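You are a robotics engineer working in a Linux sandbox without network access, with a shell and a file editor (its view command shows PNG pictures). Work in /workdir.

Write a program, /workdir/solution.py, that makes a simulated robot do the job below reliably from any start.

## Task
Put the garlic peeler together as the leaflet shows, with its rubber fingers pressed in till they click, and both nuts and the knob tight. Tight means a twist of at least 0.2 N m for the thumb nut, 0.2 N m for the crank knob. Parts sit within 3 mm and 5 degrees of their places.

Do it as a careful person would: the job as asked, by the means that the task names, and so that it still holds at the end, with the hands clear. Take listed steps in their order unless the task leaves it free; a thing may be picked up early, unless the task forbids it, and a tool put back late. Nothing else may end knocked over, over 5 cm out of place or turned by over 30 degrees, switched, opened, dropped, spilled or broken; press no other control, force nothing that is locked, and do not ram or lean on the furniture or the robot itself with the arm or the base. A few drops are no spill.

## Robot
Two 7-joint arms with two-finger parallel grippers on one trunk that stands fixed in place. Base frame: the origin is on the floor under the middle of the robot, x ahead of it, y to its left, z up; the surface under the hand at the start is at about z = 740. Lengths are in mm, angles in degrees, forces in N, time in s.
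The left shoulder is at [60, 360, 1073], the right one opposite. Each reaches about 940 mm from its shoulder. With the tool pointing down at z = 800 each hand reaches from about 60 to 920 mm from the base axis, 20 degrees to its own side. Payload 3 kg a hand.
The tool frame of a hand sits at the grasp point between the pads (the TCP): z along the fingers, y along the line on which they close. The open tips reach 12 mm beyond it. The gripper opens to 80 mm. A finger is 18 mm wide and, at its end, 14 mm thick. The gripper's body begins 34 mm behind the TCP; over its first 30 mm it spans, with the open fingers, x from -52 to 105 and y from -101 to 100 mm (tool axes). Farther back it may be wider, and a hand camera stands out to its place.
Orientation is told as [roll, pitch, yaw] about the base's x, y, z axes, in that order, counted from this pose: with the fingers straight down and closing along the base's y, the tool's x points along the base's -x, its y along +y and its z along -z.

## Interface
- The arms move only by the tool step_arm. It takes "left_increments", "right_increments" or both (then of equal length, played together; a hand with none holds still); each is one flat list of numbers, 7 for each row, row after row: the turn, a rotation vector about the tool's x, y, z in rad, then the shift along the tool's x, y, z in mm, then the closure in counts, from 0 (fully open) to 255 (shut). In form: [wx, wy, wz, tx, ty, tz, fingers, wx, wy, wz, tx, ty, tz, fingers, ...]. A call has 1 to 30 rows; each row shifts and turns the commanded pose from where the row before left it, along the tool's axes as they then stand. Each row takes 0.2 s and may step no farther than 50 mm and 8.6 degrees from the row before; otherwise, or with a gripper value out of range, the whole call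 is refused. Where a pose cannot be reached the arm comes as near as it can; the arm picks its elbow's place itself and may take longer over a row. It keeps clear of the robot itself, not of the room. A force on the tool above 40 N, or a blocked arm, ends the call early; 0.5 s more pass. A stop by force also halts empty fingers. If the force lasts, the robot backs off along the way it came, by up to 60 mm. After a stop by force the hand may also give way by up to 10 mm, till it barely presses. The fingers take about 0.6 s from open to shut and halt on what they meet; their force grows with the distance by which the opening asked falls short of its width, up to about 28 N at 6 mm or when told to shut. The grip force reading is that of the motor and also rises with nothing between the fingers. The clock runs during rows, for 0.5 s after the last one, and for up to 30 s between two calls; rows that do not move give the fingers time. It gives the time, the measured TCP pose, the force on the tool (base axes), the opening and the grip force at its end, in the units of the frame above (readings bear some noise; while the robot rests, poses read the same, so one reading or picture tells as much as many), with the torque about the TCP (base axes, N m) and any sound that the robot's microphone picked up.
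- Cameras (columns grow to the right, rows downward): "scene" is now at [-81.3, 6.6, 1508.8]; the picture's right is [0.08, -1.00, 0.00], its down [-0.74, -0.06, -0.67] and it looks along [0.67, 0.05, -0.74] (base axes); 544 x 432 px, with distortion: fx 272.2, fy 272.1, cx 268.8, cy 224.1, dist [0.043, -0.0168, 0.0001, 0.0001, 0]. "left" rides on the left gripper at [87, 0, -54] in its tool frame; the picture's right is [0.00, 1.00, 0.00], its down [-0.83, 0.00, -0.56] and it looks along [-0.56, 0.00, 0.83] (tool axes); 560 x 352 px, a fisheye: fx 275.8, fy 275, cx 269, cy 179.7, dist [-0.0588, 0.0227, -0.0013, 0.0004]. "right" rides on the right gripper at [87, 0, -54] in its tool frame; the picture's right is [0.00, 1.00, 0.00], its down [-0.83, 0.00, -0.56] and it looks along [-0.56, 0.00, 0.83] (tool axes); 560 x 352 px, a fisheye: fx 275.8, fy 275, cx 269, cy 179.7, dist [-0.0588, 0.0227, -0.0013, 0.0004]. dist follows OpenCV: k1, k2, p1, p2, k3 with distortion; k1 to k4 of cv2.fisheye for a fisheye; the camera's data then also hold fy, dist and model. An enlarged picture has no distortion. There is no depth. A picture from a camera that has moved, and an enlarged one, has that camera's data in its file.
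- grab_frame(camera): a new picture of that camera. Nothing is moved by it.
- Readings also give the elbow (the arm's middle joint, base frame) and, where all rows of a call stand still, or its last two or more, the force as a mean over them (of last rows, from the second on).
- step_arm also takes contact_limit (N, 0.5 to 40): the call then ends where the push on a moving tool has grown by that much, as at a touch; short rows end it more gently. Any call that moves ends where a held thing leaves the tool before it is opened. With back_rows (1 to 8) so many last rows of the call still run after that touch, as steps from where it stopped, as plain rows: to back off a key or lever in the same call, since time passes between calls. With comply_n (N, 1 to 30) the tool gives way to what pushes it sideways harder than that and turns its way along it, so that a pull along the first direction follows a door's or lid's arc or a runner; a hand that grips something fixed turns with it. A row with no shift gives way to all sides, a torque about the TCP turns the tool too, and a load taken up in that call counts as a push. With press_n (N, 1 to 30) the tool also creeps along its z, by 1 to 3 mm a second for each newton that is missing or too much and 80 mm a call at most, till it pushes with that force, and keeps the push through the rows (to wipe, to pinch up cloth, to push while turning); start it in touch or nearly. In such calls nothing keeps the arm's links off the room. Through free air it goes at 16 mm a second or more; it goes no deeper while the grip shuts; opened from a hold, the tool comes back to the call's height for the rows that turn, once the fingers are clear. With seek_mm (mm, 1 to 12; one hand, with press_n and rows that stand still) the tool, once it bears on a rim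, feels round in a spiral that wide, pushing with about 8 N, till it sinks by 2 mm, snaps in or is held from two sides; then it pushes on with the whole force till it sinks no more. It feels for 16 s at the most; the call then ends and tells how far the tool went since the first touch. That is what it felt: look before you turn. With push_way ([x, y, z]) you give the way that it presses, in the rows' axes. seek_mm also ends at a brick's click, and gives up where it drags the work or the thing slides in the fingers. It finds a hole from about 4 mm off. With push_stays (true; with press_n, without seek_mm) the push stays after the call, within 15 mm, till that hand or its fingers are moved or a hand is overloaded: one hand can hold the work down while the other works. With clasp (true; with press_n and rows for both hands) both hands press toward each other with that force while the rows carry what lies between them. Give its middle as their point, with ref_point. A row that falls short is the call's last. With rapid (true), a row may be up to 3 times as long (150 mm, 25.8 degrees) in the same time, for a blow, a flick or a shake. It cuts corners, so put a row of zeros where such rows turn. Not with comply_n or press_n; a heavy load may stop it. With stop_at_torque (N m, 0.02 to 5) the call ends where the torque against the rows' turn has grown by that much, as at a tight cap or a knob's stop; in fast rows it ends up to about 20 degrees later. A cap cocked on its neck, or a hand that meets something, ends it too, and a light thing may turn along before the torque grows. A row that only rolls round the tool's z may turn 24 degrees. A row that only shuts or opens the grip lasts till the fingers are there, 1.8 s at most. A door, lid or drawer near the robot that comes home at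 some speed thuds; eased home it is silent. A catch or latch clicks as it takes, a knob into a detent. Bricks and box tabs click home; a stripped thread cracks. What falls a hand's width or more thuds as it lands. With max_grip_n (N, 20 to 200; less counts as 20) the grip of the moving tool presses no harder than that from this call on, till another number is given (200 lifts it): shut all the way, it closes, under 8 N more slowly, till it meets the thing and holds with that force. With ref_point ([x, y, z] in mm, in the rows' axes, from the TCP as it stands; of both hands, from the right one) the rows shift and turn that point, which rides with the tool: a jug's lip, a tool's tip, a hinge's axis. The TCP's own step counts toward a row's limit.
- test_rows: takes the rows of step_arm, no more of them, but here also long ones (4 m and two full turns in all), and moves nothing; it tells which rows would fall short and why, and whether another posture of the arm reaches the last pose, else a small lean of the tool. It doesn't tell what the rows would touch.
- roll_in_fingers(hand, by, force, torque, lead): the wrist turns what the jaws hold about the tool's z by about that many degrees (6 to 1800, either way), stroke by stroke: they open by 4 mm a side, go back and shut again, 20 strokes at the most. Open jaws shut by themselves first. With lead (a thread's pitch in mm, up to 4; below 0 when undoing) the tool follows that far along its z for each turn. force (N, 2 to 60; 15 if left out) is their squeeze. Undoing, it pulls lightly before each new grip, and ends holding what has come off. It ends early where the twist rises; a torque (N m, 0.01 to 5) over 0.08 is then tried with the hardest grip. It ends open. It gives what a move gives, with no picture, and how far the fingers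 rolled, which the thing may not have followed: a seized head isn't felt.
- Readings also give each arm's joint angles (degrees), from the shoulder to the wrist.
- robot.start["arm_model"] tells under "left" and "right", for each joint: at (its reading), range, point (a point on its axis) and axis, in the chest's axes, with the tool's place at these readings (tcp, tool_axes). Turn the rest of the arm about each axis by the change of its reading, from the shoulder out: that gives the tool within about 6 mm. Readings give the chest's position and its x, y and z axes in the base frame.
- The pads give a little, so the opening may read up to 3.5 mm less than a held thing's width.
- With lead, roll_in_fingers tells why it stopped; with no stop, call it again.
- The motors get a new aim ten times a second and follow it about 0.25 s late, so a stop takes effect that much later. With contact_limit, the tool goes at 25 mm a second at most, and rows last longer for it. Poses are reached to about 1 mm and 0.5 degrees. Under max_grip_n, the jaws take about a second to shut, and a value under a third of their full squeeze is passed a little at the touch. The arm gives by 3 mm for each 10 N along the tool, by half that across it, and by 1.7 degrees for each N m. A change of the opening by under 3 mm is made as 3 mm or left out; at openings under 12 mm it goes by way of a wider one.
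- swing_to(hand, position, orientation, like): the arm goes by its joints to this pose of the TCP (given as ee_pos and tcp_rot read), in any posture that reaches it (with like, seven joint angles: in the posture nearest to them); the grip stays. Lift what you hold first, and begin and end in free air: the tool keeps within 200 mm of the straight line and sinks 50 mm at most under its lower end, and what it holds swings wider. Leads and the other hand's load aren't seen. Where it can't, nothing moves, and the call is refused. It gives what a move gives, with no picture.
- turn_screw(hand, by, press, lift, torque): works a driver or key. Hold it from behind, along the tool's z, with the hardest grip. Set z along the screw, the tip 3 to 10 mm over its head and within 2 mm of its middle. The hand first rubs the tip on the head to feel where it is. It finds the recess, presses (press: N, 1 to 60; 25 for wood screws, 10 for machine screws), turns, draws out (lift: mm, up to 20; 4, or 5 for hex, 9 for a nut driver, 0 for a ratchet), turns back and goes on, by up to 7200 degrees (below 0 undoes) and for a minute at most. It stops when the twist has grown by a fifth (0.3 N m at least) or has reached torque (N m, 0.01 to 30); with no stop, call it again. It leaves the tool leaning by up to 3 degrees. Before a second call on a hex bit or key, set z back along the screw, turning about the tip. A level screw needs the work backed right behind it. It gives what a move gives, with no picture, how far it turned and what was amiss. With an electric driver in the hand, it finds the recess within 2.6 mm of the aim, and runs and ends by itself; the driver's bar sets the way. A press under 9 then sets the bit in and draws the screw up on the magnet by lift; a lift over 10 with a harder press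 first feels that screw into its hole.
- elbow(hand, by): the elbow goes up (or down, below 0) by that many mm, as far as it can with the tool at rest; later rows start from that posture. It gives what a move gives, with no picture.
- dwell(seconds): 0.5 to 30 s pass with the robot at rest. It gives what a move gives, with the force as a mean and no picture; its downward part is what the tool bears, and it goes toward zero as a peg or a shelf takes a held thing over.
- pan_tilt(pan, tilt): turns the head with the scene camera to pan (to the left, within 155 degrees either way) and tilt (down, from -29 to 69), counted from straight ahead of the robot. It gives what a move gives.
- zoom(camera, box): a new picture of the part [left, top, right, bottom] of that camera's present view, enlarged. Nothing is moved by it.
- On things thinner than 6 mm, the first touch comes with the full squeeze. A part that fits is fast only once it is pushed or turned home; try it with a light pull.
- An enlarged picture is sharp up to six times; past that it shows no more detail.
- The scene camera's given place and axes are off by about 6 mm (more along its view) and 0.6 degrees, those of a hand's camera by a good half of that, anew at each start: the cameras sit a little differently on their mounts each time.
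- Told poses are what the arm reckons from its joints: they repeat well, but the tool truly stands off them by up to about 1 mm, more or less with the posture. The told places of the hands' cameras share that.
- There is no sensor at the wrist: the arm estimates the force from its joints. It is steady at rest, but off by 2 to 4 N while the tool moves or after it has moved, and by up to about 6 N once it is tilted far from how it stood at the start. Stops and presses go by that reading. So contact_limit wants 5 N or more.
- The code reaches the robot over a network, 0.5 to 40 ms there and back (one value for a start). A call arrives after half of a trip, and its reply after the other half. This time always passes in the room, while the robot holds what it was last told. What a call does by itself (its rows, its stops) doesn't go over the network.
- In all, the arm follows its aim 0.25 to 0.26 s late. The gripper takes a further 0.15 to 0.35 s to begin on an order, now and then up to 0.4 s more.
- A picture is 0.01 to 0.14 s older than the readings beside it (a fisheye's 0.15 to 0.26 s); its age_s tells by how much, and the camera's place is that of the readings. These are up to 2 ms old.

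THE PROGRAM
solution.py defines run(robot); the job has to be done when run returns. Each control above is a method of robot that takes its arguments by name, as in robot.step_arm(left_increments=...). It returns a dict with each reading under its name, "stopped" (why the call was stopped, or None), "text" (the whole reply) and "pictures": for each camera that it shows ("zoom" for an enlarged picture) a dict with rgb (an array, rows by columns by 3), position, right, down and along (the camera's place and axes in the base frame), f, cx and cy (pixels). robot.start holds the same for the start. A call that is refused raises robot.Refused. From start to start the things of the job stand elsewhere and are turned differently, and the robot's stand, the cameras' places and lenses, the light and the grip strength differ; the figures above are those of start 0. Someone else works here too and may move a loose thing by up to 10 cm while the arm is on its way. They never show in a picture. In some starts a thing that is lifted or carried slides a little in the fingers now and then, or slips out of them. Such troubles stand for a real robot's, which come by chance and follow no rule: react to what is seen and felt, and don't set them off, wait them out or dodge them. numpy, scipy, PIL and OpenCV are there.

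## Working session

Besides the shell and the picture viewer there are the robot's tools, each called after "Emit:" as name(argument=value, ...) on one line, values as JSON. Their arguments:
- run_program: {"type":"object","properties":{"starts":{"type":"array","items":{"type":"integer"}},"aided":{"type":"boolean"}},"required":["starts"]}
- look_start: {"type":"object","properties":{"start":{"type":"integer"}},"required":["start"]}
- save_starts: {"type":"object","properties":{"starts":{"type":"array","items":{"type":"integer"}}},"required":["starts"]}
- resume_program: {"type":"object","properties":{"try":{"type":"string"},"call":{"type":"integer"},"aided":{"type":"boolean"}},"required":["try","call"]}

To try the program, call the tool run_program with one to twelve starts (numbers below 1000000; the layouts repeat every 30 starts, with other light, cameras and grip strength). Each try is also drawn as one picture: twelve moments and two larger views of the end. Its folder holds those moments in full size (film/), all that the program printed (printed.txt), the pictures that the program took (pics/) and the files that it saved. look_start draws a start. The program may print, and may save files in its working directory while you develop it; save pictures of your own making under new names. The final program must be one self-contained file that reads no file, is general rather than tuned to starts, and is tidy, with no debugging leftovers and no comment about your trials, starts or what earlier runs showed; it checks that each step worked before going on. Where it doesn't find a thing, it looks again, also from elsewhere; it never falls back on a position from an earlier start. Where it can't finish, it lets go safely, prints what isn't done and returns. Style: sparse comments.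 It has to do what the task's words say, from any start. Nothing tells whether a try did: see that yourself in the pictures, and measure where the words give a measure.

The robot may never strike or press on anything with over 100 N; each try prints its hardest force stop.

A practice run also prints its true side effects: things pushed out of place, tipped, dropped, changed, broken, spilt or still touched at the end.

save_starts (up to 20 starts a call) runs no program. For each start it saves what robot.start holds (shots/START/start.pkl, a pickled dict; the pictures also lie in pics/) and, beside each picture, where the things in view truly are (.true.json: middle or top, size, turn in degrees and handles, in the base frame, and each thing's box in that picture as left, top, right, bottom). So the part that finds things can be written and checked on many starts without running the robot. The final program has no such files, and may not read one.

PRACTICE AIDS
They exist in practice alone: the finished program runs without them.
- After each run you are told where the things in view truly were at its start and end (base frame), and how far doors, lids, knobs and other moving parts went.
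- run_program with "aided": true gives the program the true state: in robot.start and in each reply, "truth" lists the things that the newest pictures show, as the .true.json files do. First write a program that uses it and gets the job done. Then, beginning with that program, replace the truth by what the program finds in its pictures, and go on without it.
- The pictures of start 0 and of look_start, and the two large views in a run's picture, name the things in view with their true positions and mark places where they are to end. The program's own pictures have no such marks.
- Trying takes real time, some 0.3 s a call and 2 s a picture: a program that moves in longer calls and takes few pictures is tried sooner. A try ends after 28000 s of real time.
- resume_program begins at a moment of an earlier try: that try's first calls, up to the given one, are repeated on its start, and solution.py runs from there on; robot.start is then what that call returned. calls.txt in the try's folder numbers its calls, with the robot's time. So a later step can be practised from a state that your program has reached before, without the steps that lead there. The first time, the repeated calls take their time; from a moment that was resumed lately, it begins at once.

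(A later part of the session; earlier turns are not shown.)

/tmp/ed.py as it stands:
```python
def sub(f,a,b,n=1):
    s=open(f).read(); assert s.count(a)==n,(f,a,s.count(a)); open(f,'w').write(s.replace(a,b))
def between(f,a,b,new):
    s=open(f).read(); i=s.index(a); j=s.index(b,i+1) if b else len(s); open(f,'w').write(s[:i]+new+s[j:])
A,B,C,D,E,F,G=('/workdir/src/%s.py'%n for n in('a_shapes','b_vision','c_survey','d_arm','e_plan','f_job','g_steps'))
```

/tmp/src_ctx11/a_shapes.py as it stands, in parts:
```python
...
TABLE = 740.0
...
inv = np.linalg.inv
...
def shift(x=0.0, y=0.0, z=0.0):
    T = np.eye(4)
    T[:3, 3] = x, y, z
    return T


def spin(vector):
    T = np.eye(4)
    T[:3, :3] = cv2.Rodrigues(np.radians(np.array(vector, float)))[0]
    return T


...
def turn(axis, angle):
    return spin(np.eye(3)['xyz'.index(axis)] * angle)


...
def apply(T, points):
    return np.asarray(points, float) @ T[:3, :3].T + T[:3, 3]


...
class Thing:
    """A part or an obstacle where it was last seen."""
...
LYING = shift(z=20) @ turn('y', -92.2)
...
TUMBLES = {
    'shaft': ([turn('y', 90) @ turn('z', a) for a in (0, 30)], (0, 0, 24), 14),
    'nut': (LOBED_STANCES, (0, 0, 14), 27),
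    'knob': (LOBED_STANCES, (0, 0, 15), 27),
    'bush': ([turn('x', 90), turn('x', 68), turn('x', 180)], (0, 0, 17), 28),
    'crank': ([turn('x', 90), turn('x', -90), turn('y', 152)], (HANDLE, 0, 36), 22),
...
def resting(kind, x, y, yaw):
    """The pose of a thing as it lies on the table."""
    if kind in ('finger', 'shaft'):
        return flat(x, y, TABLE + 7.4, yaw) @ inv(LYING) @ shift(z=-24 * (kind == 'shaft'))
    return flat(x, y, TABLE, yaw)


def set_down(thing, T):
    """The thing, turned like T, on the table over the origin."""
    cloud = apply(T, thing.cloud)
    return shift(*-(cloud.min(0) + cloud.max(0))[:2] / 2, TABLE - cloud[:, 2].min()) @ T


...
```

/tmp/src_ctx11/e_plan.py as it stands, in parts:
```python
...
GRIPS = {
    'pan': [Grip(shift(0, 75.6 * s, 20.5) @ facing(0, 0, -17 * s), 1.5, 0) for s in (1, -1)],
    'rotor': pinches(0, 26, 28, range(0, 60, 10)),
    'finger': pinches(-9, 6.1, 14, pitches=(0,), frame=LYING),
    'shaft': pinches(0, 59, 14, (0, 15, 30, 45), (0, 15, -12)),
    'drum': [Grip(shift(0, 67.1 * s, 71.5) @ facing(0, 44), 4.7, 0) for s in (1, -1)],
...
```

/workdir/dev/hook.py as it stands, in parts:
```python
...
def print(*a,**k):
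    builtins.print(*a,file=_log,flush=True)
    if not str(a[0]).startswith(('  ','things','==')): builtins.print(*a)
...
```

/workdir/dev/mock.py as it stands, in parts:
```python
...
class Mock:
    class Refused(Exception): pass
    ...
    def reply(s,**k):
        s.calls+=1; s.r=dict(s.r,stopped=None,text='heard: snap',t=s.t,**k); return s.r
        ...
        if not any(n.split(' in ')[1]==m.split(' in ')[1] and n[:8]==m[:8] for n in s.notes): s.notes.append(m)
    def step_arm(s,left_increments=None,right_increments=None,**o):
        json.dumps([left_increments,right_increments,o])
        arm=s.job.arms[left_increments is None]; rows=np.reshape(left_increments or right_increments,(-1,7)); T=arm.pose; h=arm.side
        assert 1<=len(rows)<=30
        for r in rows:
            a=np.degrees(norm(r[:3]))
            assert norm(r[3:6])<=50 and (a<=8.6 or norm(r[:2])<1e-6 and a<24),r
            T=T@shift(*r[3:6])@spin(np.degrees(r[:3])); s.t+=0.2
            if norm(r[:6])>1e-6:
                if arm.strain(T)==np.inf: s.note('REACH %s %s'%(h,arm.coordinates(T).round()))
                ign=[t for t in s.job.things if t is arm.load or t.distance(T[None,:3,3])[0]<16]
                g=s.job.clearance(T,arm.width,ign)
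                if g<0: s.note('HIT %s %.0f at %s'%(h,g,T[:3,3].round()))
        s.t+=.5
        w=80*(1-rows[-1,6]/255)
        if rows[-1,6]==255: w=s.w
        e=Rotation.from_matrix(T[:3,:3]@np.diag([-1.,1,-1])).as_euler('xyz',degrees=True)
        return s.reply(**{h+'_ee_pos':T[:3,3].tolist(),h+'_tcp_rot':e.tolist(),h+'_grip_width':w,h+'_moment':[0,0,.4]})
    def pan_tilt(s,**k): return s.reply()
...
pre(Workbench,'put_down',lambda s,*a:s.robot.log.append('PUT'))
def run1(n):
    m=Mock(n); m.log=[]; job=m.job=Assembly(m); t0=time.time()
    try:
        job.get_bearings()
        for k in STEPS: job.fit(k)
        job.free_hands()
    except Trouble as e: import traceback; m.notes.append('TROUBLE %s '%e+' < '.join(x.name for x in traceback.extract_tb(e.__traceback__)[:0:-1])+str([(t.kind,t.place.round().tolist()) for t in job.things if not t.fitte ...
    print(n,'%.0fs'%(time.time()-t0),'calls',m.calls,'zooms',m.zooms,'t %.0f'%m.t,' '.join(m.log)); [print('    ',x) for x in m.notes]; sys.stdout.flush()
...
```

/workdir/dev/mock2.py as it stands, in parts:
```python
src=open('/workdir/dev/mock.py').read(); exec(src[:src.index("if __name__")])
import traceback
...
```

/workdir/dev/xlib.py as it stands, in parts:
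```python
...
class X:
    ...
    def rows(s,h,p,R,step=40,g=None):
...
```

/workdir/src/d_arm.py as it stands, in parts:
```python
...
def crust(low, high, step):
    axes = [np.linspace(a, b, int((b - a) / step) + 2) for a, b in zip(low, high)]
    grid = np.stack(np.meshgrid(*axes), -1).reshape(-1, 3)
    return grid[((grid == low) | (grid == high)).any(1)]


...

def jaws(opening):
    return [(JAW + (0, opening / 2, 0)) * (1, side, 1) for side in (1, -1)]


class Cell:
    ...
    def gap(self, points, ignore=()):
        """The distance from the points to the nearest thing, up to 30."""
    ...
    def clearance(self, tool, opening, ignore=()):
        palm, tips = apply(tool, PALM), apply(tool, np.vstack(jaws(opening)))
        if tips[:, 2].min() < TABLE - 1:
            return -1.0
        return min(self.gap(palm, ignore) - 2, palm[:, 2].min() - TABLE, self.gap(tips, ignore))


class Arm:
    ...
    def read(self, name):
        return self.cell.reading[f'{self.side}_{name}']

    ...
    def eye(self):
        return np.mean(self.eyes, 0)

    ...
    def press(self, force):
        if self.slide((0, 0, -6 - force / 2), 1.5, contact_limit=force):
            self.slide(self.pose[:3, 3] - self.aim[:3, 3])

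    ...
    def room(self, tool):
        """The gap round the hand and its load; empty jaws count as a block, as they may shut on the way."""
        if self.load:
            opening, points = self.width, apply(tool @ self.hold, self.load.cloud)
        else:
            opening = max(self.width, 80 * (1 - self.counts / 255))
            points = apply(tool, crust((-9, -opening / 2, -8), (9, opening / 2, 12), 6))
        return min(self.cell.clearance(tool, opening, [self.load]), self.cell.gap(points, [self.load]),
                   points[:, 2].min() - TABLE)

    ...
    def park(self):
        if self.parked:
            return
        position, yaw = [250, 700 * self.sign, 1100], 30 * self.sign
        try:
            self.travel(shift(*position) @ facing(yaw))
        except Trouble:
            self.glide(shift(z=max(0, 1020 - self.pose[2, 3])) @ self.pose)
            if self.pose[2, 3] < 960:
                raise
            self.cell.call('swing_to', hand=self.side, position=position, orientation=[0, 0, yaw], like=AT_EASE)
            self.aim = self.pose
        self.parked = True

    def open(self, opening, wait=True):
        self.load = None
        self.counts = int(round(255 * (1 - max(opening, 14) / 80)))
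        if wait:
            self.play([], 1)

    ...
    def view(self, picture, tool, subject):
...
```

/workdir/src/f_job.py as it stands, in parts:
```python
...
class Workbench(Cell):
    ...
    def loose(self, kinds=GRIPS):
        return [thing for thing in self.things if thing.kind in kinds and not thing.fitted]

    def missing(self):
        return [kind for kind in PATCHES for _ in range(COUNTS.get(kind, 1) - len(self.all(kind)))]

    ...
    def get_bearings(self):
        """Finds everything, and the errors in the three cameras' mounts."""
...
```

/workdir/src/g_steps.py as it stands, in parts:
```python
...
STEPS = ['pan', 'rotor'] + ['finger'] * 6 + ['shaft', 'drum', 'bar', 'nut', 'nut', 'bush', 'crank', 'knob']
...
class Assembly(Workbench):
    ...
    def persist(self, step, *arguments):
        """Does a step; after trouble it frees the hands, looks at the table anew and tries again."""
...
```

```bash
cd /workdir; python - <<'E'
exec(open('/tmp/ed.py').read())
sub('/workdir/dev/mock.py',"""                g=s.job.clearance(T,arm.width,ign)
""","""                g=min(s.job.clearance(T,w,ign) for w in ({arm.width,round(80*(1-r[6]/255),1)} if not arm.load else [arm.width]))
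""")
sub('/workdir/dev/mock.py',"if g<0: s.note","if g<-0.6 or g<3 and any(x.name=='travel' for x in __import__('traceback').extract_stack()): s.note")
E
(timeout 570 python dev/mock.py 0 1 2 3 4 5 6 7 8 9 > /tmp/m1.txt 2>&1 &  timeout 570 python dev/mock.py 10 11 12 13 14 15 16 17 18 19 > /tmp/m2.txt 2>&1; wait); cut -c1-200 /tmp/m1.txt /tmp/m2.txt
```

```text
0 74s calls 478 zooms 139 t 1043 pa:l ro:l fi:r fi:r fi:l fi:r PUT fi:r fi:l PUT fi:r fi:l PUT fi:l sh:l dr:r ba:l nu:l nu:r bu:l cr:l kn:l
1 110s calls 531 zooms 147 t 1167 bu:l PUT pa:l ro:r fi:r fi:r fi:l fi:l PUT fi:r PUT fi:r fi:l PUT fi:r dr:r PUT fi:r PUT fi:r sh:l dr:r ba:r PUT ba:r nu:r nu:r bu:r cr:l kn:l
     REACH left [ 325.   26.  901.   -0.   -0. -136.] in travel<measure<take<fetch
2 91s calls 517 zooms 145 t 1169 pa:l ro:r fi:r fi:l fi:l fi:r fi:r PUT fi:l dr:l PUT fi:r PUT fi:r sh:l dr:l ba:r PUT ba:l nu:l nu:r bu:l cr:l PUT cr:l kn:r
3 78s calls 469 zooms 138 t 1045 pa:l ro:l fi:r fi:l fi:l fi:l fi:l fi:l PUT fi:l sh:l dr:r ba:r PUT ba:l nu:l nu:r bu:l cr:l kn:r
4 88s calls 480 zooms 140 t 1052 pa:l ro:l fi:r fi:l fi:l fi:l fi:r PUT fi:l fi:r PUT fi:l sh:l dr:l ba:r PUT ba:l nu:l nu:l bu:r cr:l kn:l
5 71s calls 460 zooms 137 t 1022 pa:l ro:l fi:r fi:r fi:r fi:l fi:r fi:l PUT fi:l sh:l dr:r ba:r PUT ba:l nu:l nu:r bu:l cr:l kn:l
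10 85s calls 490 zooms 142 t 1097 pa:l ro:l fi:r fi:l fi:r fi:l fi:l PUT fi:r sh:l PUT fi:r PUT fi:r sh:l dr:r ba:r PUT ba:l nu:l nu:r bu:r cr:l kn:l
11 88s calls 487 zooms 141 t 1086 pa:l ro:l fi:l fi:l fi:l fi:l PUT fi:r fi:l PUT fi:l fi:l PUT fi:r sh:l dr:r ba:l nu:l nu:r bu:r cr:l kn:r
12 107s calls 496 zooms 143 t 1100 pa:l ro:r fi:r fi:l fi:r fi:r PUT fi:l fi:r PUT fi:l dr:r PUT fi:r PUT fi:l sh:l dr:r ba:l nu:r nu:r bu:l cr:l kn:l
     HIT left -1 at [613.   1. 844.] in slide<press<press_home<insert
     HIT left -2 at [613.   1. 841.] in slide<let_go
13 78s calls 466 zooms 139 t 1035 pa:r ro:r fi:r fi:l fi:l fi:r fi:l PUT fi:l fi:r PUT fi:l sh:l dr:l ba:r nu:l nu:r bu:r cr:l kn:l
14 89s calls 490 zooms 140 t 1085 pa:l ro:r fi:l fi:r fi:l fi:l PUT fi:r fi:l PUT fi:l fi:r PUT fi:l sh:r dr:r ba:r PUT ba:l nu:l nu:r bu:r cr:l kn:l
15 90s calls 476 zooms 140 t 1042 pa:l ro:l fi:r fi:r fi:l fi:l fi:l PUT fi:r fi:l PUT fi:l sh:l dr:r ba:l PUT ba:l nu:l nu:l bu:l cr:l kn:l
     HIT left 1 at [677. 226. 792.] in travel<take<fetch
```

```bash
cd /workdir; cat > /tmp/e4.py <<'E'
exec(open('/tmp/ed.py').read())
sub(D,"points = apply(tool, crust((-9, -opening / 2, -8), (9, opening / 2, 12), 6))","points = apply(tool, BETWEEN_JAWS * (1, opening / 80, 1))")
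sub(D,"""

def jaws(opening):""","""BETWEEN_JAWS = crust((-9, -40, -8), (9, 40, 12), 10)


def jaws(opening):""")
E
python /tmp/e4.py; sed -n 14,26p src/d_arm.py
cat > dev/fuzz.py <<'E'
exec(open('/workdir/dev/mock.py').read().split("def run1")[0])
import traceback,random,builtins
R=random.Random()
_l2=locate
def locate(view,shape,T,*a):
    if view.camera.name=='scene' or not ON[0]: return _l2(view,shape,T,*a)
    r=R.random()
    if r<0.04: return shift(R.gauss(0,3),R.gauss(0,3))@T@spin([R.gauss(0,4) for _ in range(3)]),R.uniform(0,.8)
    return T,(0.1 if BAD[0]>0 else .9)
ON=[0]; BAD=[0]
class Fz(Mock):
    def note(s,m): pass
    def zoom(s,camera,box):
        BAD[0]=1 if ON[0] and R.random()<0.02 else 0
        return Mock.zoom(s,camera,box)
    def swing_to(s,hand,position,orientation,like): return s.reply(**{hand+'_ee_pos':position,hand+'_tcp_rot':orientation})
    def step_arm(s,left_increments=None,right_increments=None,**o):
        key='left_increments' if left_increments else 'right_increments'; rows=left_increments or right_increments
        arm=s.job.arms[left_increments is None]; stop=None
        r=R.random() if ON[0] else 1
        if r<(0.1 if 'contact_limit' in o else 0.004): stop='force'
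        elif arm.load and r<0.015+0.1*('contact_limit' in o): stop='the held thing left the tool'
        if stop: rows=rows[:7*R.randint(1,len(rows)//7)]
        out=Mock.step_arm(s,**{key:rows},**o); out['stopped']=stop
        if R.random()<0.2: out['text']=''
        if stop and 'left the' in stop: out[arm.side+'_grip_width']=0
        return out
    def roll_in_fingers(s,**k):
        if R.random()<0.05: raise s.Refused('no')
        return Mock.roll_in_fingers(s,**k)
_stock=Workbench.take_stock
def take_stock(self,views,keep=()):
    if not ON[0]: return _stock(self,views,keep)
    for t in self.loose():
        if t.kind in self.strayed and t not in keep and (t.bounds[0,2]>TABLE+14 or R.random()<.3):
            st=R.choice([np.eye(4)]+TUMBLES.get(t.kind,[[]])[0]) if t.kind!='finger' else inv(LYING)
            for _ in range(50):
                T=shift(R.uniform(330,750),R.uniform(-400,450))@set_down(t,turn('z',R.uniform(0,360))@st)
                if self.gap(apply(T,t.cloud),[t])>1: break
            t.pose=T
        t.seen=False
    for kind in self.missing():
        if kind in GRIPS: self.things.append(Thing(kind,resting(kind,R.uniform(330,500),R.uniform(-400,400),R.uniform(0,360))))
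Workbench.take_stock=take_stock
Workbench.look_around=lambda self: None
def run2(n,seed):
    R.seed(seed); ON[0]=0; m=Fz(n); m.log=[]; job=m.job=Assembly(m); t0=time.time(); tr=[]
    globals()['print']=lambda *a: tr.append(' '.join(map(str,a)).replace('Trouble: ','').replace('the ',''))
    k=None
    try:
        job.get_bearings(); ON[0]=1
        for k in STEPS: job.persist(job.fit,k)
        job.persist(job.free_hands); res='ok'
    except Trouble as e: res='gave up at %s: %s'%(k,tr[-4:])
    except Exception: res='CRASH '+traceback.format_exc()[-900:]
    builtins.print(n,seed,'%.0fs'%(time.time()-t0),len(tr),'troubles',res,flush=True)
a=int(sys.argv[1])
for seed in range(a,a+40): run2(seed%20,seed)
E
(timeout 4000 python dev/fuzz.py 0 > /tmp/f1.txt 2>&1 &) ; (timeout 4000 python dev/fuzz.py 110 > /tmp/f2.txt 2>&1 &) ; python dev/mk.py 16; sleep 100; cat /tmp/f1.txt /tmp/f2.txt
```

```text
PALM = np.vstack([crust((-22, -101, -64), (22, 101, -34), 7), crust((-32, -101, -100), (32, 101, -64), 9),
                  crust((-53, -19, -88), (-22, 19, -42), 7), crust((22, -24, -90), (105, 24, -34), 7),
                  crust((-50, -95, -160), (50, 95, -100), 14), crust((-60, -60, -300), (60, 60, -160), 25)])
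PALM_IN_VIEW = oblong(200, 100, 50) + (0, 137, 0)
AT_EASE = [-35, -32, -23, 143, -12, 67, -20]
JAW = np.vstack([crust((-9, 0, -8), (9, 14, 12), 4), crust((-10.5, 0, -34), (10.5, 24, -12), 5)])
BETWEEN_JAWS = crust((-9, -40, -8), (9, 40, 12), 10)


def jaws(opening):
    return [(JAW + (0, opening / 2, 0)) * (1, side, 1) for side in (1, -1)]
```

Emit:
run_program(starts=[74,75,76,77,78,79,91,92,94,97,98,101], aided=true)

```text
start 74: the program ran to its end; ended at 2005 s after 793 calls; force stops 0; side effects: none; picture: runs/038_start74/film.png
truly, at the start (base frame, mm): peeler base middle [684.0, -71.0, 798.0], turned -85.0 degrees; skin pan middle [750.0, 175.0, 751.0], turned 60.0 degrees; peeler rotor middle [526.0, 171.0, 757.0], turned -87.0 degrees; drive shaft middle [525.0, -384.0, 790.0], turned -88.0 degrees; peeling drum middle [671.0, -288.0, 776.0], turned -97.0 degrees; bearing bar middle [556.0, -51.0, 757.0], turned -94.0 degrees; brass bush middle [423.0, 269.0, 749.0], turned -50.0 degrees; peeler crank middle [583.0, 369.0, 764.0], turned -66.0 degrees; rubber finger middle [419.0, -323.0, 747.0], turned 148.0 degrees; rubber finger middle [467.0, -161.0, 747.0], turned 3.0 degrees; rubber finger middle [642.0, -401.0, 747.0], turned -93.0 degrees; rubber finger middle [490.0, -1.0, 747.0], turned 69.0 degrees; rubber finger middle [505.0, -151.0, 747.0], turned 88.0 degrees; rubber finger middle [394.0, -215.0, 747.0], turned -41.0 degrees; thumb nut middle [427.0, -273.0, 748.0], turned -84.0 degrees; thumb nut middle [413.0, -135.0, 748.0], turned -178.0 degrees
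truly, at the end (base frame, mm): peeler base middle [682.0, -71.0, 798.0], turned -85.0 degrees; skin pan middle [682.0, -71.0, 766.0], turned 95.0 degrees; peeler rotor middle [682.0, -71.0, 782.0], turned -153.0 degrees; drive shaft middle [682.0, -72.0, 830.0], turned -95.0 degrees; peeling drum middle [683.0, -70.0, 794.0], turned -163.0 degrees; bearing bar middle [682.0, -71.0, 837.0], turned 95.0 degrees; brass bush middle [682.0, -72.0, 841.0], turned -76.0 degrees; peeler crank middle [683.0, -105.0, 874.0], turned -88.0 degrees; rubber finger middle [646.0, -89.0, 787.0], turned -116.0 degrees; rubber finger middle [717.0, -93.0, 787.0], turned 115.0 degrees; rubber finger middle [648.0, -48.0, 787.0], turned 131.0 degrees; rubber finger middle [680.0, -112.0, 787.0], turned -114.0 degrees; rubber finger middle [685.0, -30.0, 787.0], turned -65.0 degrees; rubber finger middle [719.0, -53.0, 787.0], turned 51.0 degrees; thumb nut middle [691.0, -169.0, 850.0], turned -90.0 degrees; thumb nut middle [674.0, 26.0, 850.0], turned -151.0 degrees
Trouble: the drum is not where it was
all done, real 3248

start 75: the program ran to its end; ended at 2273 s after 940 calls; force stops 0; side effects: none; picture: runs/038_start75/film.png
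truly, at the start (base frame, mm): peeler base middle [707.0, 45.0, 798.0], turned -79.0 degrees; skin pan middle [721.0, 377.0, 751.0], turned -123.0 degrees; peeler rotor middle [507.0, 308.0, 757.0], turned 97.0 degrees; drive shaft middle [496.0, -187.0, 790.0], turned -89.0 degrees; peeling drum middle [650.0, -238.0, 776.0], turned 87.0 degrees; bearing bar middle [579.0, 89.0, 757.0], turned -93.0 degrees; brass bush middle [504.0, 202.0, 749.0], turned -34.0 degrees; peeler crank middle [544.0, 531.0, 764.0], turned 50.0 degrees; rubber finger middle [621.0, -129.0, 747.0], turned 57.0 degrees; rubber finger middle [473.0, 126.0, 747.0], turned -4.0 degrees; rubber finger middle [403.0, -245.0, 747.0], turned 1.0 degrees; rubber finger middle [450.0, 3.0, 747.0], turned 18.0 degrees; rubber finger middle [401.0, -54.0, 747.0], turned -98.0 degrees; rubber finger middle [501.0, -269.0, 747.0], turned 103.0 degrees; thumb nut middle [664.0, 212.0, 748.0], turned -5.0 degrees; thumb nut middle [580.0, -70.0, 748.0], turned -50.0 degrees
truly, at the end (base frame, mm): peeler base middle [706.0, 44.0, 798.0], turned -80.0 degrees; skin pan middle [706.0, 44.0, 766.0], turned 162.0 degrees; peeler rotor middle [706.0, 44.0, 782.0], turned -95.0 degrees; drive shaft middle [705.0, 44.0, 830.0], turned 86.0 degrees; peeling drum middle [706.0, 44.0, 794.0], turned 157.0 degrees; bearing bar middle [705.0, 45.0, 837.0], turned 100.0 degrees; brass bush middle [705.0, 44.0, 841.0], turned -40.0 degrees; peeler crank middle [703.0, 77.0, 874.0], turned 92.0 degrees; rubber finger middle [740.0, 21.0, 787.0], turned 89.0 degrees; rubber finger middle [709.0, 85.0, 787.0], turned -76.0 degrees; rubber finger middle [703.0, 3.0, 787.0], turned 118.0 degrees; rubber finger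 middle [672.0, 67.0, 787.0], turned -64.0 degrees; rubber finger middle [743.0, 62.0, 787.0], turned 42.0 degrees; thumb nut middle [723.0, -52.0, 850.0], turned 62.0 degrees; thumb nut middle [688.0, 141.0, 850.0], turned -150.0 degrees; crank knob middle [704.0, 45.0, 873.0], turned 10.0 degrees
Trouble: the finger has slid in the hand
Trouble: the finger slipped out of the fingers
Trouble: the drum slipped out of the fingers
Trouble: the bar slipped out of the fingers
all done, real 3652

start 76: the program ran to its end; ended at 1961 s after 774 calls; force stops 0; side effects: none; picture: runs/038_start76/film.png
truly, at the start (base frame, mm): peeler base middle [574.0, 154.0, 798.0], turned -93.0 degrees; skin pan middle [636.0, 426.0, 751.0], turned 10.0 degrees; peeler rotor middle [448.0, 406.0, 757.0], turned -80.0 degrees; drive shaft middle [405.0, -137.0, 790.0], turned -87.0 degrees; peeling drum middle [548.0, -161.0, 776.0], turned -94.0 degrees; bearing bar middle [463.0, 150.0, 757.0], turned -90.0 degrees; brass bush middle [401.0, 294.0, 749.0], turned 80.0 degrees; peeler crank middle [360.0, 578.0, 764.0], turned 14.0 degrees; rubber finger middle [315.0, -111.0, 747.0], turned -102.0 degrees; rubber finger middle [537.0, 4.0, 747.0], turned 79.0 degrees; rubber finger middle [310.0, 105.0, 747.0], turned -138.0 degrees; rubber finger middle [669.0, -98.0, 747.0], turned -121.0 degrees; rubber finger middle [611.0, -9.0, 747.0], turned 82.0 degrees; rubber finger middle [321.0, -43.0, 747.0], turned 36.0 degrees; thumb nut middle [387.0, 239.0, 748.0], turned -16.0 degrees; thumb nut middle [403.0, 96.0, 748.0], turned -39.0 degrees
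truly, at the end (base frame, mm): peeler base middle [573.0, 154.0, 798.0], turned -94.0 degrees; skin pan middle [574.0, 154.0, 766.0], turned -48.0 degrees; peeler rotor middle [573.0, 154.0, 782.0], turned 72.0 degrees; drive shaft middle [573.0, 154.0, 830.0], turned 134.0 degrees; peeling drum middle [574.0, 153.0, 794.0], turned -41.0 degrees; bearing bar middle [573.0, 154.0, 837.0], turned -94.0 degrees; brass bush middle [573.0, 154.0, 841.0], turned 46.0 degrees; peeler crank middle [578.0, 186.0, 874.0], turned 81.0 degrees; rubber finger middle [601.0, 124.0, 787.0], turned -35.0 degrees; rubber finger middle [614.0, 163.0, 787.0], turned 53.0 degrees; rubber finger middle [546.0, 184.0, 787.0], turned 104.0 degrees; rubber finger middle [533.0, 145.0, 787.0], turned -136.0 degrees; rubber finger middle [586.0, 193.0, 787.0], turned -53.0 degrees; rubber finger middle [561.0, 115.0, 787.0], turned 23.0 degrees; thumb nut middle [567.0, 56.0, 850.0], turned -58.0 degrees; thumb nut middle [580.0, 252.0, 850.0], turned -87.0 degrees
Trouble: the finger is not where it was
all done, real 3236

start 77: the program ran to its end; ended at 1958 s after 782 calls; force stops 0; side effects: none; picture: runs/038_start77/film.png
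truly, at the start (base frame, mm): peeler base middle [620.0, 162.0, 798.0], turned -88.0 degrees; skin pan middle [655.0, 451.0, 751.0], turned 100.0 degrees; peeler rotor middle [475.0, 367.0, 757.0], turned -178.0 degrees; drive shaft middle [440.0, -147.0, 790.0], turned -90.0 degrees; peeling drum middle [650.0, -159.0, 776.0], turned -86.0 degrees; bearing bar middle [513.0, 150.0, 757.0], turned -90.0 degrees; brass bush middle [366.0, 71.0, 749.0], turned 16.0 degrees; peeler crank middle [441.0, 493.0, 764.0], turned 122.0 degrees; rubber finger middle [348.0, 161.0, 747.0], turned 167.0 degrees; rubber finger middle [468.0, 231.0, 747.0], turned -62.0 degrees; rubber finger middle [520.0, -65.0, 747.0], turned -25.0 degrees; rubber finger middle [496.0, -111.0, 747.0], turned 66.0 degrees; rubber finger middle [471.0, 71.0, 747.0], turned -144.0 degrees; rubber finger middle [722.0, 35.0, 747.0], turned 61.0 degrees; thumb nut middle [396.0, 266.0, 748.0], turned -86.0 degrees; thumb nut middle [369.0, -102.0, 748.0], turned 92.0 degrees
truly, at the end (base frame, mm): peeler base middle [618.0, 162.0, 798.0], turned -88.0 degrees; skin pan middle [619.0, 162.0, 766.0], turned 47.0 degrees; peeler rotor middle [618.0, 162.0, 782.0], turned 21.0 degrees; drive shaft middle [618.0, 162.0, 830.0], turned -159.0 degrees; peeling drum middle [619.0, 161.0, 794.0], turned -32.0 degrees; bearing bar middle [618.0, 162.0, 837.0], turned -88.0 degrees; brass bush middle [618.0, 162.0, 841.0], turned 1.0 degrees; peeler crank middle [619.0, 195.0, 874.0], turned 87.0 degrees; rubber finger middle [580.0, 147.0, 787.0], turned 169.0 degrees; rubber finger middle [612.0, 121.0, 787.0], turned -143.0 degrees; rubber finger middle [650.0, 136.0, 787.0], turned -9.0 degrees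; rubber finger middle [657.0, 177.0, 787.0], turned 158.0 degrees; rubber finger middle [625.0, 202.0, 787.0], turned 119.0 degrees; rubber finger middle [586.0, 188.0, 787.0], turned 172.0 degrees; thumb nut middle [622.0, 64.0, 850.0], turned -105.0 degrees; thumb nut middle [614.0, 260.0, 850.0], turned 42.0 degrees
Trouble: the rotor is not where it was
all done, real 3177

start 78: the program ran to its end; ended at 1986 s after 826 calls; force stops 0; side effects: none; picture: runs/038_start78/film.png
truly, at the start (base frame, mm): peeler base middle [660.0, -100.0, 798.0], turned -104.0 degrees; skin pan middle [680.0, 150.0, 751.0], turned 95.0 degrees; peeler rotor middle [444.0, 137.0, 757.0], turned 177.0 degrees; drive shaft middle [440.0, -397.0, 790.0], turned -90.0 degrees; peeling drum middle [671.0, -372.0, 776.0], turned 68.0 degrees; bearing bar middle [501.0, -65.0, 757.0], turned -100.0 degrees; brass bush middle [456.0, 329.0, 749.0], turned 12.0 degrees; peeler crank middle [649.0, 313.0, 764.0], turned 85.0 degrees; rubber finger middle [533.0, -253.0, 747.0], turned 84.0 degrees; rubber finger middle [558.0, -392.0, 747.0], turned -147.0 degrees; rubber finger middle [372.0, -169.0, 747.0], turned -179.0 degrees; rubber finger middle [509.0, -288.0, 747.0], turned 65.0 degrees; rubber finger middle [409.0, -188.0, 747.0], turned 30.0 degrees; rubber finger middle [398.0, -479.0, 747.0], turned -78.0 degrees; thumb nut middle [348.0, -271.0, 748.0], turned 9.0 degrees; thumb nut middle [408.0, -30.0, 748.0], turned -137.0 degrees
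truly, at the end (base frame, mm): peeler base middle [659.0, -100.0, 798.0], turned -105.0 degrees; skin pan middle [658.0, -100.0, 766.0], turned 108.0 degrees; peeler rotor middle [659.0, -100.0, 782.0], turned -54.0 degrees; drive shaft middle [659.0, -100.0, 830.0], turned 65.0 degrees; peeling drum middle [659.0, -100.0, 794.0], turned 48.0 degrees; bearing bar middle [659.0, -100.0, 837.0], turned -105.0 degrees; brass bush middle [659.0, -100.0, 841.0], turned -33.0 degrees; peeler crank middle [669.0, -69.0, 874.0], turned 71.0 degrees; rubber finger middle [635.0, -67.0, 787.0], turned 84.0 degrees; rubber finger middle [700.0, -96.0, 787.0], turned -132.0 degrees; rubber finger middle [642.0, -137.0, 787.0], turned 144.0 degrees; rubber finger middle [683.0, -133.0, 787.0], turned -115.0 degrees; rubber finger middle [676.0, -63.0, 787.0], turned -70.0 degrees; rubber finger middle [618.0, -104.0, 787.0], turned 38.0 degrees; thumb nut middle [634.0, -195.0, 850.0], turned 6.0 degrees; thumb nut middle [684.0, -5.0, 850.0], turned -158.0 degrees
all done, real 3308

start 79: the program ran to its end; ended at 1830 s after 739 calls; force stops 0; side effects: none; picture: runs/038_start79/film.png
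truly, at the start (base frame, mm): peeler base middle [590.0, 111.0, 798.0], turned -93.0 degrees; skin pan middle [594.0, 354.0, 751.0], turned 96.0 degrees; peeler rotor middle [384.0, 274.0, 757.0], turned -108.0 degrees; drive shaft middle [378.0, -238.0, 790.0], turned -90.0 degrees; peeling drum middle [606.0, -209.0, 776.0], turned -156.0 degrees; bearing bar middle [450.0, 50.0, 757.0], turned -88.0 degrees; brass bush middle [341.0, 444.0, 749.0], turned 140.0 degrees; peeler crank middle [444.0, 389.0, 764.0], turned -176.0 degrees; rubber finger middle [464.0, -147.0, 747.0], turned -172.0 degrees; rubber finger middle [386.0, 11.0, 747.0], turned 68.0 degrees; rubber finger middle [298.0, -182.0, 747.0], turned 36.0 degrees; rubber finger middle [329.0, -5.0, 747.0], turned -42.0 degrees; rubber finger middle [326.0, -259.0, 747.0], turned -74.0 degrees; rubber finger middle [396.0, -329.0, 747.0], turned 65.0 degrees; thumb nut middle [327.0, -50.0, 748.0], turned -150.0 degrees; thumb nut middle [369.0, 142.0, 748.0], turned -70.0 degrees
truly, at the end (base frame, mm): peeler base middle [589.0, 111.0, 798.0], turned -93.0 degrees; skin pan middle [589.0, 111.0, 766.0], turned 33.0 degrees; peeler rotor middle [589.0, 111.0, 782.0], turned 18.0 degrees; drive shaft middle [589.0, 111.0, 830.0], turned 135.0 degrees; peeling drum middle [590.0, 111.0, 794.0], turned -125.0 degrees; bearing bar middle [589.0, 111.0, 837.0], turned -93.0 degrees; brass bush middle [589.0, 111.0, 841.0], turned 74.0 degrees; peeler crank middle [593.0, 144.0, 874.0], turned 81.0 degrees; rubber finger middle [598.0, 151.0, 787.0], turned 131.0 degrees; rubber finger middle [559.0, 139.0, 787.0], turned 106.0 degrees; rubber finger middle [619.0, 84.0, 787.0], turned 121.0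 degrees; rubber finger middle [550.0, 99.0, 787.0], turned -129.0 degrees; rubber finger middle [628.0, 124.0, 787.0], turned -146.0 degrees; rubber finger middle [580.0, 71.0, 787.0], turned 120.0 degrees; thumb nut middle [594.0, 209.0, 850.0], turned -147.0 degrees; thumb nut middle [583.0, 13.0, 850.0], turned -114.0 degrees
Trouble: the pan is not where it was
all done, real 3029

start 91: the program ran to its end; ended at 1092 s after 455 calls; force stops 0; side effects: none; picture: runs/038_start91/film.png
truly, at the start (base frame, mm): peeler base middle [585.0, 100.0, 798.0], turned -90.0 degrees; skin pan middle [573.0, 371.0, 751.0], turned -105.0 degrees; peeler rotor middle [385.0, 311.0, 757.0], turned -88.0 degrees; drive shaft middle [390.0, -197.0, 790.0], turned -90.0 degrees; peeling drum middle [644.0, -172.0, 776.0], turned 7.0 degrees; bearing bar middle [463.0, 100.0, 757.0], turned -90.0 degrees; brass bush middle [692.0, 49.0, 749.0], turned -173.0 degrees; peeler crank middle [362.0, 506.0, 764.0], turned -155.0 degrees; rubber finger middle [571.0, -57.0, 747.0], turned -96.0 degrees; rubber finger middle [392.0, 184.0, 747.0], turned 77.0 degrees; rubber finger middle [332.0, -245.0, 747.0], turned -179.0 degrees; rubber finger middle [466.0, -155.0, 747.0], turned -166.0 degrees; rubber finger middle [303.0, 15.0, 747.0], turned -121.0 degrees; rubber finger middle [369.0, 57.0, 747.0], turned 128.0 degrees; thumb nut middle [329.0, 125.0, 748.0], turned 174.0 degrees; thumb nut middle [399.0, 112.0, 748.0], turned -124.0 degrees
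truly, at the end (base frame, mm): peeler base middle [585.0, 100.0, 798.0], turned -90.0 degrees; skin pan middle [585.0, 100.0, 766.0], turned 178.0 degrees; peeler rotor middle [447.0, 78.0, 779.0], turned -172.0 degrees; drive shaft middle [390.0, -197.0, 790.0], turned -90.0 degrees; peeling drum middle [644.0, -172.0, 776.0], turned 7.0 degrees; bearing bar middle [463.0, 100.0, 757.0], turned -90.0 degrees; brass bush middle [480.0, -60.0, 749.0], turned 82.0 degrees; peeler crank middle [362.0, 506.0, 764.0], turned -155.0 degrees; rubber finger middle [571.0, -57.0, 747.0], turned -96.0 degrees; rubber finger middle [362.0, 78.0, 747.0], turned 5.0 degrees; rubber finger middle [332.0, -245.0, 747.0], turned -179.0 degrees; rubber finger middle [466.0, -155.0, 747.0], turned -166.0 degrees; rubber finger middle [303.0, 15.0, 747.0], turned -121.0 degrees; rubber finger middle [488.0, 84.0, 784.0], turned -140.0 degrees; thumb nut middle [329.0, 125.0, 748.0], turned 174.0 degrees; thumb nut middle [396.0, 111.0, 748.0], turned -121.0 degrees
Trouble: the rotor is not where it was
Trouble: the rotor is not where it was
Trouble: the rotor is not where it was
Trouble: the rotor is not where it was
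Trouble: the rotor is not where it was
Trouble: the rotor is not where it was
Trouble: the rotor is not where it was
Trouble: the rotor is not where it was
Trouble: the rotor is not where it was
Trouble: the rotor is not where it was
Trouble: the rotor is not where it was
Trouble: the rotor is not where it was
step 3 Traceback (most recent call last):
  File "solution.py", line 2042, in run
    job.persist(_traced(job.fit),STEPS[i])
    ~~~~~~~~~~~^^^^^^^^^^^^^^^^^^^^^^^^^^^
  File "solution.py", line 1901, in persist
    raise Trouble('giving up')
<run_path>.Trouble: giving up

start 92: the program ran to its end; ended at 2155 s after 884 calls; force stops 0; side effects: none; picture: runs/038_start92/film.png
truly, at the start (base frame, mm): peeler base middle [698.0, 56.0, 798.0], turned 96.0 degrees; skin pan middle [689.0, 339.0, 751.0], turned 68.0 degrees; peeler rotor middle [495.0, 260.0, 757.0], turned -90.0 degrees; drive shaft middle [484.0, -220.0, 790.0], turned -92.0 degrees; peeling drum middle [673.0, -175.0, 776.0], turned -90.0 degrees; bearing bar middle [562.0, 65.0, 757.0], turned -92.0 degrees; brass bush middle [465.0, 12.0, 749.0], turned -16.0 degrees; peeler crank middle [483.0, 433.0, 764.0], turned 157.0 degrees; rubber finger middle [402.0, -267.0, 747.0], turned -14.0 degrees; rubber finger middle [463.0, 76.0, 747.0], turned 136.0 degrees; rubber finger middle [579.0, -226.0, 747.0], turned 78.0 degrees; rubber finger middle [452.0, -300.0, 747.0], turned -144.0 degrees; rubber finger middle [397.0, 110.0, 747.0], turned -161.0 degrees; rubber finger middle [684.0, -283.0, 747.0], turned -69.0 degrees; thumb nut middle [412.0, -204.0, 748.0], turned -80.0 degrees; thumb nut middle [408.0, 158.0, 748.0], turned -38.0 degrees
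truly, at the end (base frame, mm): peeler base middle [696.0, 55.0, 798.0], turned 95.0 degrees; skin pan middle [697.0, 55.0, 766.0], turned 85.0 degrees; peeler rotor middle [696.0, 55.0, 782.0], turned -50.0 degrees; drive shaft middle [696.0, 55.0, 830.0], turned 70.0 degrees; peeling drum middle [697.0, 55.0, 794.0], turned -24.0 degrees; bearing bar middle [696.0, 55.0, 837.0], turned -85.0 degrees; brass bush middle [696.0, 54.0, 841.0], turned 6.0 degrees; peeler crank middle [689.0, 22.0, 874.0], turned -103.0 degrees; rubber finger middle [670.0, 87.0, 787.0], turned -102.0 degrees; rubber finger middle [655.0, 49.0, 787.0], turned -173.0 degrees; rubber finger middle [682.0, 17.0, 787.0], turned -151.0 degrees; rubber finger middle [710.0, 94.0, 787.0], turned -135.0 degrees; rubber finger middle [736.0, 62.0, 787.0], turned 40.0 degrees; rubber finger middle [722.0, 24.0, 787.0], turned -11.0 degrees; thumb nut middle [687.0, 153.0, 850.0], turned -150.0 degrees; thumb nut middle [705.0, -42.0, 850.0], turned -140.0 degrees
Trouble: the finger is not where it was
all done, real 3554

start 94: the program ran to its end; ended at 1598 s after 787 calls; force stops 0; side effects: peeler finger on the floor; picture: runs/038_start94/film.png
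truly, at the start (base frame, mm): peeler base middle [699.0, 49.0, 798.0], turned -91.0 degrees; skin pan middle [688.0, 321.0, 751.0], turned -170.0 degrees; peeler rotor middle [484.0, 280.0, 757.0], turned 92.0 degrees; drive shaft middle [490.0, -247.0, 790.0], turned -90.0 degrees; peeling drum middle [663.0, -177.0, 776.0], turned -8.0 degrees; bearing bar middle [578.0, 52.0, 757.0], turned -90.0 degrees; brass bush middle [435.0, 145.0, 749.0], turned 74.0 degrees; peeler crank middle [633.0, 532.0, 764.0], turned 96.0 degrees; rubber finger middle [548.0, -180.0, 747.0], turned -108.0 degrees; rubber finger middle [397.0, -161.0, 747.0], turned -25.0 degrees; rubber finger middle [406.0, -84.0, 747.0], turned -37.0 degrees; rubber finger middle [511.0, 5.0, 747.0], turned -81.0 degrees; rubber finger middle [637.0, -286.0, 747.0], turned 155.0 degrees; rubber finger middle [432.0, 9.0, 747.0], turned 32.0 degrees; thumb nut middle [487.0, 64.0, 748.0], turned -167.0 degrees; thumb nut middle [497.0, -51.0, 748.0], turned 49.0 degrees
truly, at the end (base frame, mm): peeler base middle [699.0, 49.0, 798.0], turned -91.0 degrees; skin pan middle [699.0, 49.0, 766.0], turned -178.0 degrees; peeler rotor middle [699.0, 49.0, 782.0], turned 31.0 degrees; drive shaft middle [490.0, -247.0, 790.0], turned -90.0 degrees; peeling drum middle [686.0, -151.0, 776.0], turned -2.0 degrees; bearing bar middle [578.0, 52.0, 757.0], turned -90.0 degrees; brass bush middle [435.0, 145.0, 749.0], turned 74.0 degrees; peeler crank middle [633.0, 532.0, 764.0], turned 96.0 degrees; rubber finger middle [733.0, -1123.0, 7.0], turned 16.0 degrees; rubber finger middle [700.0, 8.0, 787.0], turned 132.0 degrees; rubber finger middle [735.0, 70.0, 787.0], turned -8.0 degrees; rubber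 finger middle [699.0, 90.0, 787.0], turned 122.0 degrees; rubber finger middle [664.0, 28.0, 787.0], turned 50.0 degrees; rubber finger middle [735.0, 29.0, 787.0], turned 179.0 degrees; thumb nut middle [487.0, 64.0, 748.0], turned -167.0 degrees; thumb nut middle [497.0, -51.0, 748.0], turned 49.0 degrees
Trouble: the pan is not where it was
Trouble: the drum slipped out of the fingers
Trouble: the finger slipped out of the fingers
Trouble: a finger is not to be seen
Trouble: a finger is not to be seen
Trouble: a finger is not to be seen
Trouble: a finger is not to be seen
Trouble: a finger is not to be seen
Trouble: a finger is not to be seen
Trouble: a finger is not to be seen
Trouble: a finger is not to be seen
Trouble: a finger is not to be seen
Trouble: a finger is not to be seen
step 7 Traceback (most recent call last):
  File "solution.py", line 2042, in run
    job.persist(_traced(job.fit),STEPS[i])
    ~~~~~~~~~~~^^^^^^^^^^^^^^^^^^^^^^^^^^^
  File "solution.py", line 1901, in persist
    raise Trouble('giving up')
<run_path>.Trouble: giving up

start 97: the program ran to its end; ended at 1885 s after 755 calls; force stops 0; side effects: none; picture: runs/038_start97/film.png
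truly, at the start (base frame, mm): peeler base middle [660.0, -21.0, 798.0], turned -86.0 degrees; skin pan middle [621.0, 234.0, 751.0], turned -105.0 degrees; peeler rotor middle [442.0, 226.0, 757.0], turned 9.0 degrees; drive shaft middle [490.0, -320.0, 790.0], turned -76.0 degrees; peeling drum middle [620.0, -235.0, 776.0], turned -90.0 degrees; bearing bar middle [520.0, -12.0, 757.0], turned -75.0 degrees; brass bush middle [432.0, -123.0, 749.0], turned 117.0 degrees; peeler crank middle [426.0, 378.0, 764.0], turned -177.0 degrees; rubber finger middle [636.0, -333.0, 747.0], turned -173.0 degrees; rubber finger middle [364.0, -228.0, 747.0], turned -21.0 degrees; rubber finger middle [359.0, 50.0, 747.0], turned 116.0 degrees; rubber finger middle [350.0, -141.0, 747.0], turned 26.0 degrees; rubber finger middle [512.0, -201.0, 747.0], turned -69.0 degrees; rubber finger middle [513.0, -364.0, 747.0], turned -19.0 degrees; thumb nut middle [430.0, 68.0, 748.0], turned -132.0 degrees; thumb nut middle [409.0, -61.0, 748.0], turned -8.0 degrees
truly, at the end (base frame, mm): peeler base middle [657.0, -21.0, 798.0], turned -86.0 degrees; skin pan middle [657.0, -21.0, 766.0], turned -59.0 degrees; peeler rotor middle [657.0, -21.0, 782.0], turned -49.0 degrees; drive shaft middle [657.0, -22.0, 830.0], turned -105.0 degrees; peeling drum middle [658.0, -22.0, 794.0], turned 141.0 degrees; bearing bar middle [657.0, -22.0, 837.0], turned -86.0 degrees; brass bush middle [657.0, -22.0, 841.0], turned 136.0 degrees; peeler crank middle [652.0, -54.0, 874.0], turned -99.0 degrees; rubber finger middle [617.0, -29.0, 787.0], turned -107.0 degrees; rubber finger middle [644.0, -60.0, 787.0], turned 26.0 degrees; rubber finger middle [684.0, -52.0, 787.0], turned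 -77.0 degrees; rubber finger middle [697.0, -13.0, 787.0], turned 40.0 degrees; rubber finger middle [630.0, 10.0, 787.0], turned -65.0 degrees; rubber finger middle [670.0, 18.0, 787.0], turned 105.0 degrees; thumb nut middle [651.0, 76.0, 850.0], turned 178.0 degrees; thumb nut middle [664.0, -119.0, 850.0], turned -62.0 degrees
all done, real 3158

start 98: the program ran to its end; ended at 2149 s after 897 calls; force stops 0; side effects: none; picture: runs/038_start98/film.png
truly, at the start (base frame, mm): peeler base middle [712.0, 94.0, 798.0], turned -92.0 degrees; skin pan middle [714.0, 388.0, 751.0], turned 154.0 degrees; peeler rotor middle [474.0, 347.0, 757.0], turned 12.0 degrees; drive shaft middle [500.0, -190.0, 790.0], turned -88.0 degrees; peeling drum middle [682.0, -166.0, 776.0], turned -88.0 degrees; bearing bar middle [576.0, 94.0, 757.0], turned -92.0 degrees; brass bush middle [418.0, 210.0, 749.0], turned 46.0 degrees; peeler crank middle [465.0, 471.0, 764.0], turned -175.0 degrees; rubber finger middle [616.0, 253.0, 747.0], turned -167.0 degrees; rubber finger middle [500.0, 18.0, 747.0], turned 145.0 degrees; rubber finger middle [443.0, -122.0, 747.0], turned -112.0 degrees; rubber finger middle [556.0, -150.0, 747.0], turned -40.0 degrees; rubber finger middle [389.0, -79.0, 747.0], turned 134.0 degrees; rubber finger middle [416.0, -29.0, 747.0], turned -105.0 degrees; thumb nut middle [486.0, 166.0, 748.0], turned 169.0 degrees; thumb nut middle [429.0, 34.0, 748.0], turned 126.0 degrees
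truly, at the end (base frame, mm): peeler base middle [711.0, 94.0, 798.0], turned -92.0 degrees; skin pan middle [712.0, 94.0, 766.0], turned 116.0 degrees; peeler rotor middle [711.0, 95.0, 782.0], turned -51.0 degrees; drive shaft middle [712.0, 94.0, 830.0], turned -48.0 degrees; peeling drum middle [713.0, 94.0, 794.0], turned -24.0 degrees; bearing bar middle [712.0, 94.0, 837.0], turned -92.0 degrees; brass bush middle [712.0, 94.0, 841.0], turned 44.0 degrees; peeler crank middle [705.0, 62.0, 874.0], turned -101.0 degrees; rubber finger middle [726.0, 133.0, 787.0], turned 27.0 degrees; rubber finger middle [752.0, 101.0, 787.0], turned -136.0 degrees; rubber finger middle [686.0, 127.0, 787.0], turned 110.0 degrees; rubber finger middle [671.0, 88.0, 787.0], turned -33.0 degrees; rubber finger middle [737.0, 63.0, 787.0], turned -55.0 degrees; rubber finger middle [697.0, 56.0, 787.0], turned 26.0 degrees; thumb nut middle [708.0, -4.0, 850.0], turned -164.0 degrees; thumb nut middle [715.0, 192.0, 850.0], turned 152.0 degrees
Trouble: the finger could not be gripped
Trouble: the bar slipped out of the fingers
Trouble: the nut could not be gripped
Trouble: the nut could not be gripped
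Trouble: the nut could not be gripped
all done, real 3406

start 101: the program ran to its end; ended at 1790 s after 930 calls; force stops 0; side effects: none; picture: runs/038_start101/film.png
truly, at the start (base frame, mm): peeler base middle [630.0, 108.0, 798.0], turned -96.0 degrees; skin pan middle [615.0, 402.0, 751.0], turned -146.0 degrees; peeler rotor middle [379.0, 345.0, 757.0], turned 71.0 degrees; drive shaft middle [390.0, -197.0, 790.0], turned -90.0 degrees; peeling drum middle [605.0, -224.0, 776.0], turned 82.0 degrees; bearing bar middle [487.0, 67.0, 757.0], turned -88.0 degrees; brass bush middle [303.0, 134.0, 749.0], turned 101.0 degrees; peeler crank middle [442.0, 474.0, 764.0], turned -2.0 degrees; rubber finger middle [329.0, -128.0, 747.0], turned 102.0 degrees; rubber finger middle [414.0, -242.0, 747.0], turned -145.0 degrees; rubber finger middle [538.0, -55.0, 747.0], turned -104.0 degrees; rubber finger middle [295.0, -212.0, 747.0], turned 70.0 degrees; rubber finger middle [424.0, -283.0, 747.0], turned -144.0 degrees; rubber finger middle [320.0, -42.0, 747.0], turned 157.0 degrees; thumb nut middle [364.0, 225.0, 748.0], turned -156.0 degrees; thumb nut middle [498.0, 224.0, 748.0], turned 4.0 degrees
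truly, at the end (base frame, mm): peeler base middle [630.0, 108.0, 798.0], turned -96.0 degrees; skin pan middle [630.0, 107.0, 766.0], turned 171.0 degrees; peeler rotor middle [630.0, 108.0, 782.0], turned 79.0 degrees; drive shaft middle [629.0, 108.0, 830.0], turned -41.0 degrees; peeling drum middle [448.0, -104.0, 791.0], turned 90.0 degrees; bearing bar middle [487.0, 68.0, 757.0], turned -88.0 degrees; brass bush middle [303.0, 134.0, 749.0], turned 101.0 degrees; peeler crank middle [442.0, 474.0, 764.0], turned -2.0 degrees; rubber finger middle [622.0, 68.0, 787.0], turned -68.0 degrees; rubber finger middle [591.0, 94.0, 787.0], turned 42.0 degrees; rubber finger middle [661.0, 81.0, 787.0], turned 106.0 degrees; rubber finger middle [599.0, 135.0, 787.0], turned 122.0 degrees; rubber finger middle [637.0, 148.0, 787.0], turned -70.0 degrees; rubber finger middle [668.0, 121.0, 787.0], turned 52.0 degrees; thumb nut middle [364.0, 225.0, 748.0], turned -156.0 degrees; thumb nut middle [498.0, 224.0, 748.0], turned 4.0 degrees
Trouble: the drum slipped out of the fingers
Trouble: the drum slipped out of the fingers
Trouble: a drum is not to be seen
Trouble: a drum is not to be seen
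Trouble: a drum is not to be seen
Trouble: a drum is not to be seen
Trouble: a drum is not to be seen
Trouble: a drum is not to be seen
Trouble: a drum is not to be seen
Trouble: a drum is not to be seen
Trouble: a drum is not to be seen
Trouble: a drum is not to be seen
step 9 Traceback (most recent call last):
  File "solution.py", line 2042, in run
    job.persist(_traced(job.fit),STEPS[i])
    ~~~~~~~~~~~^^^^^^^^^^^^^^^^^^^^^^^^^^^
  File "solution.py", line 1901, in persist
    raise Trouble('giving up')
<run_path>.Trouble: giving up
```

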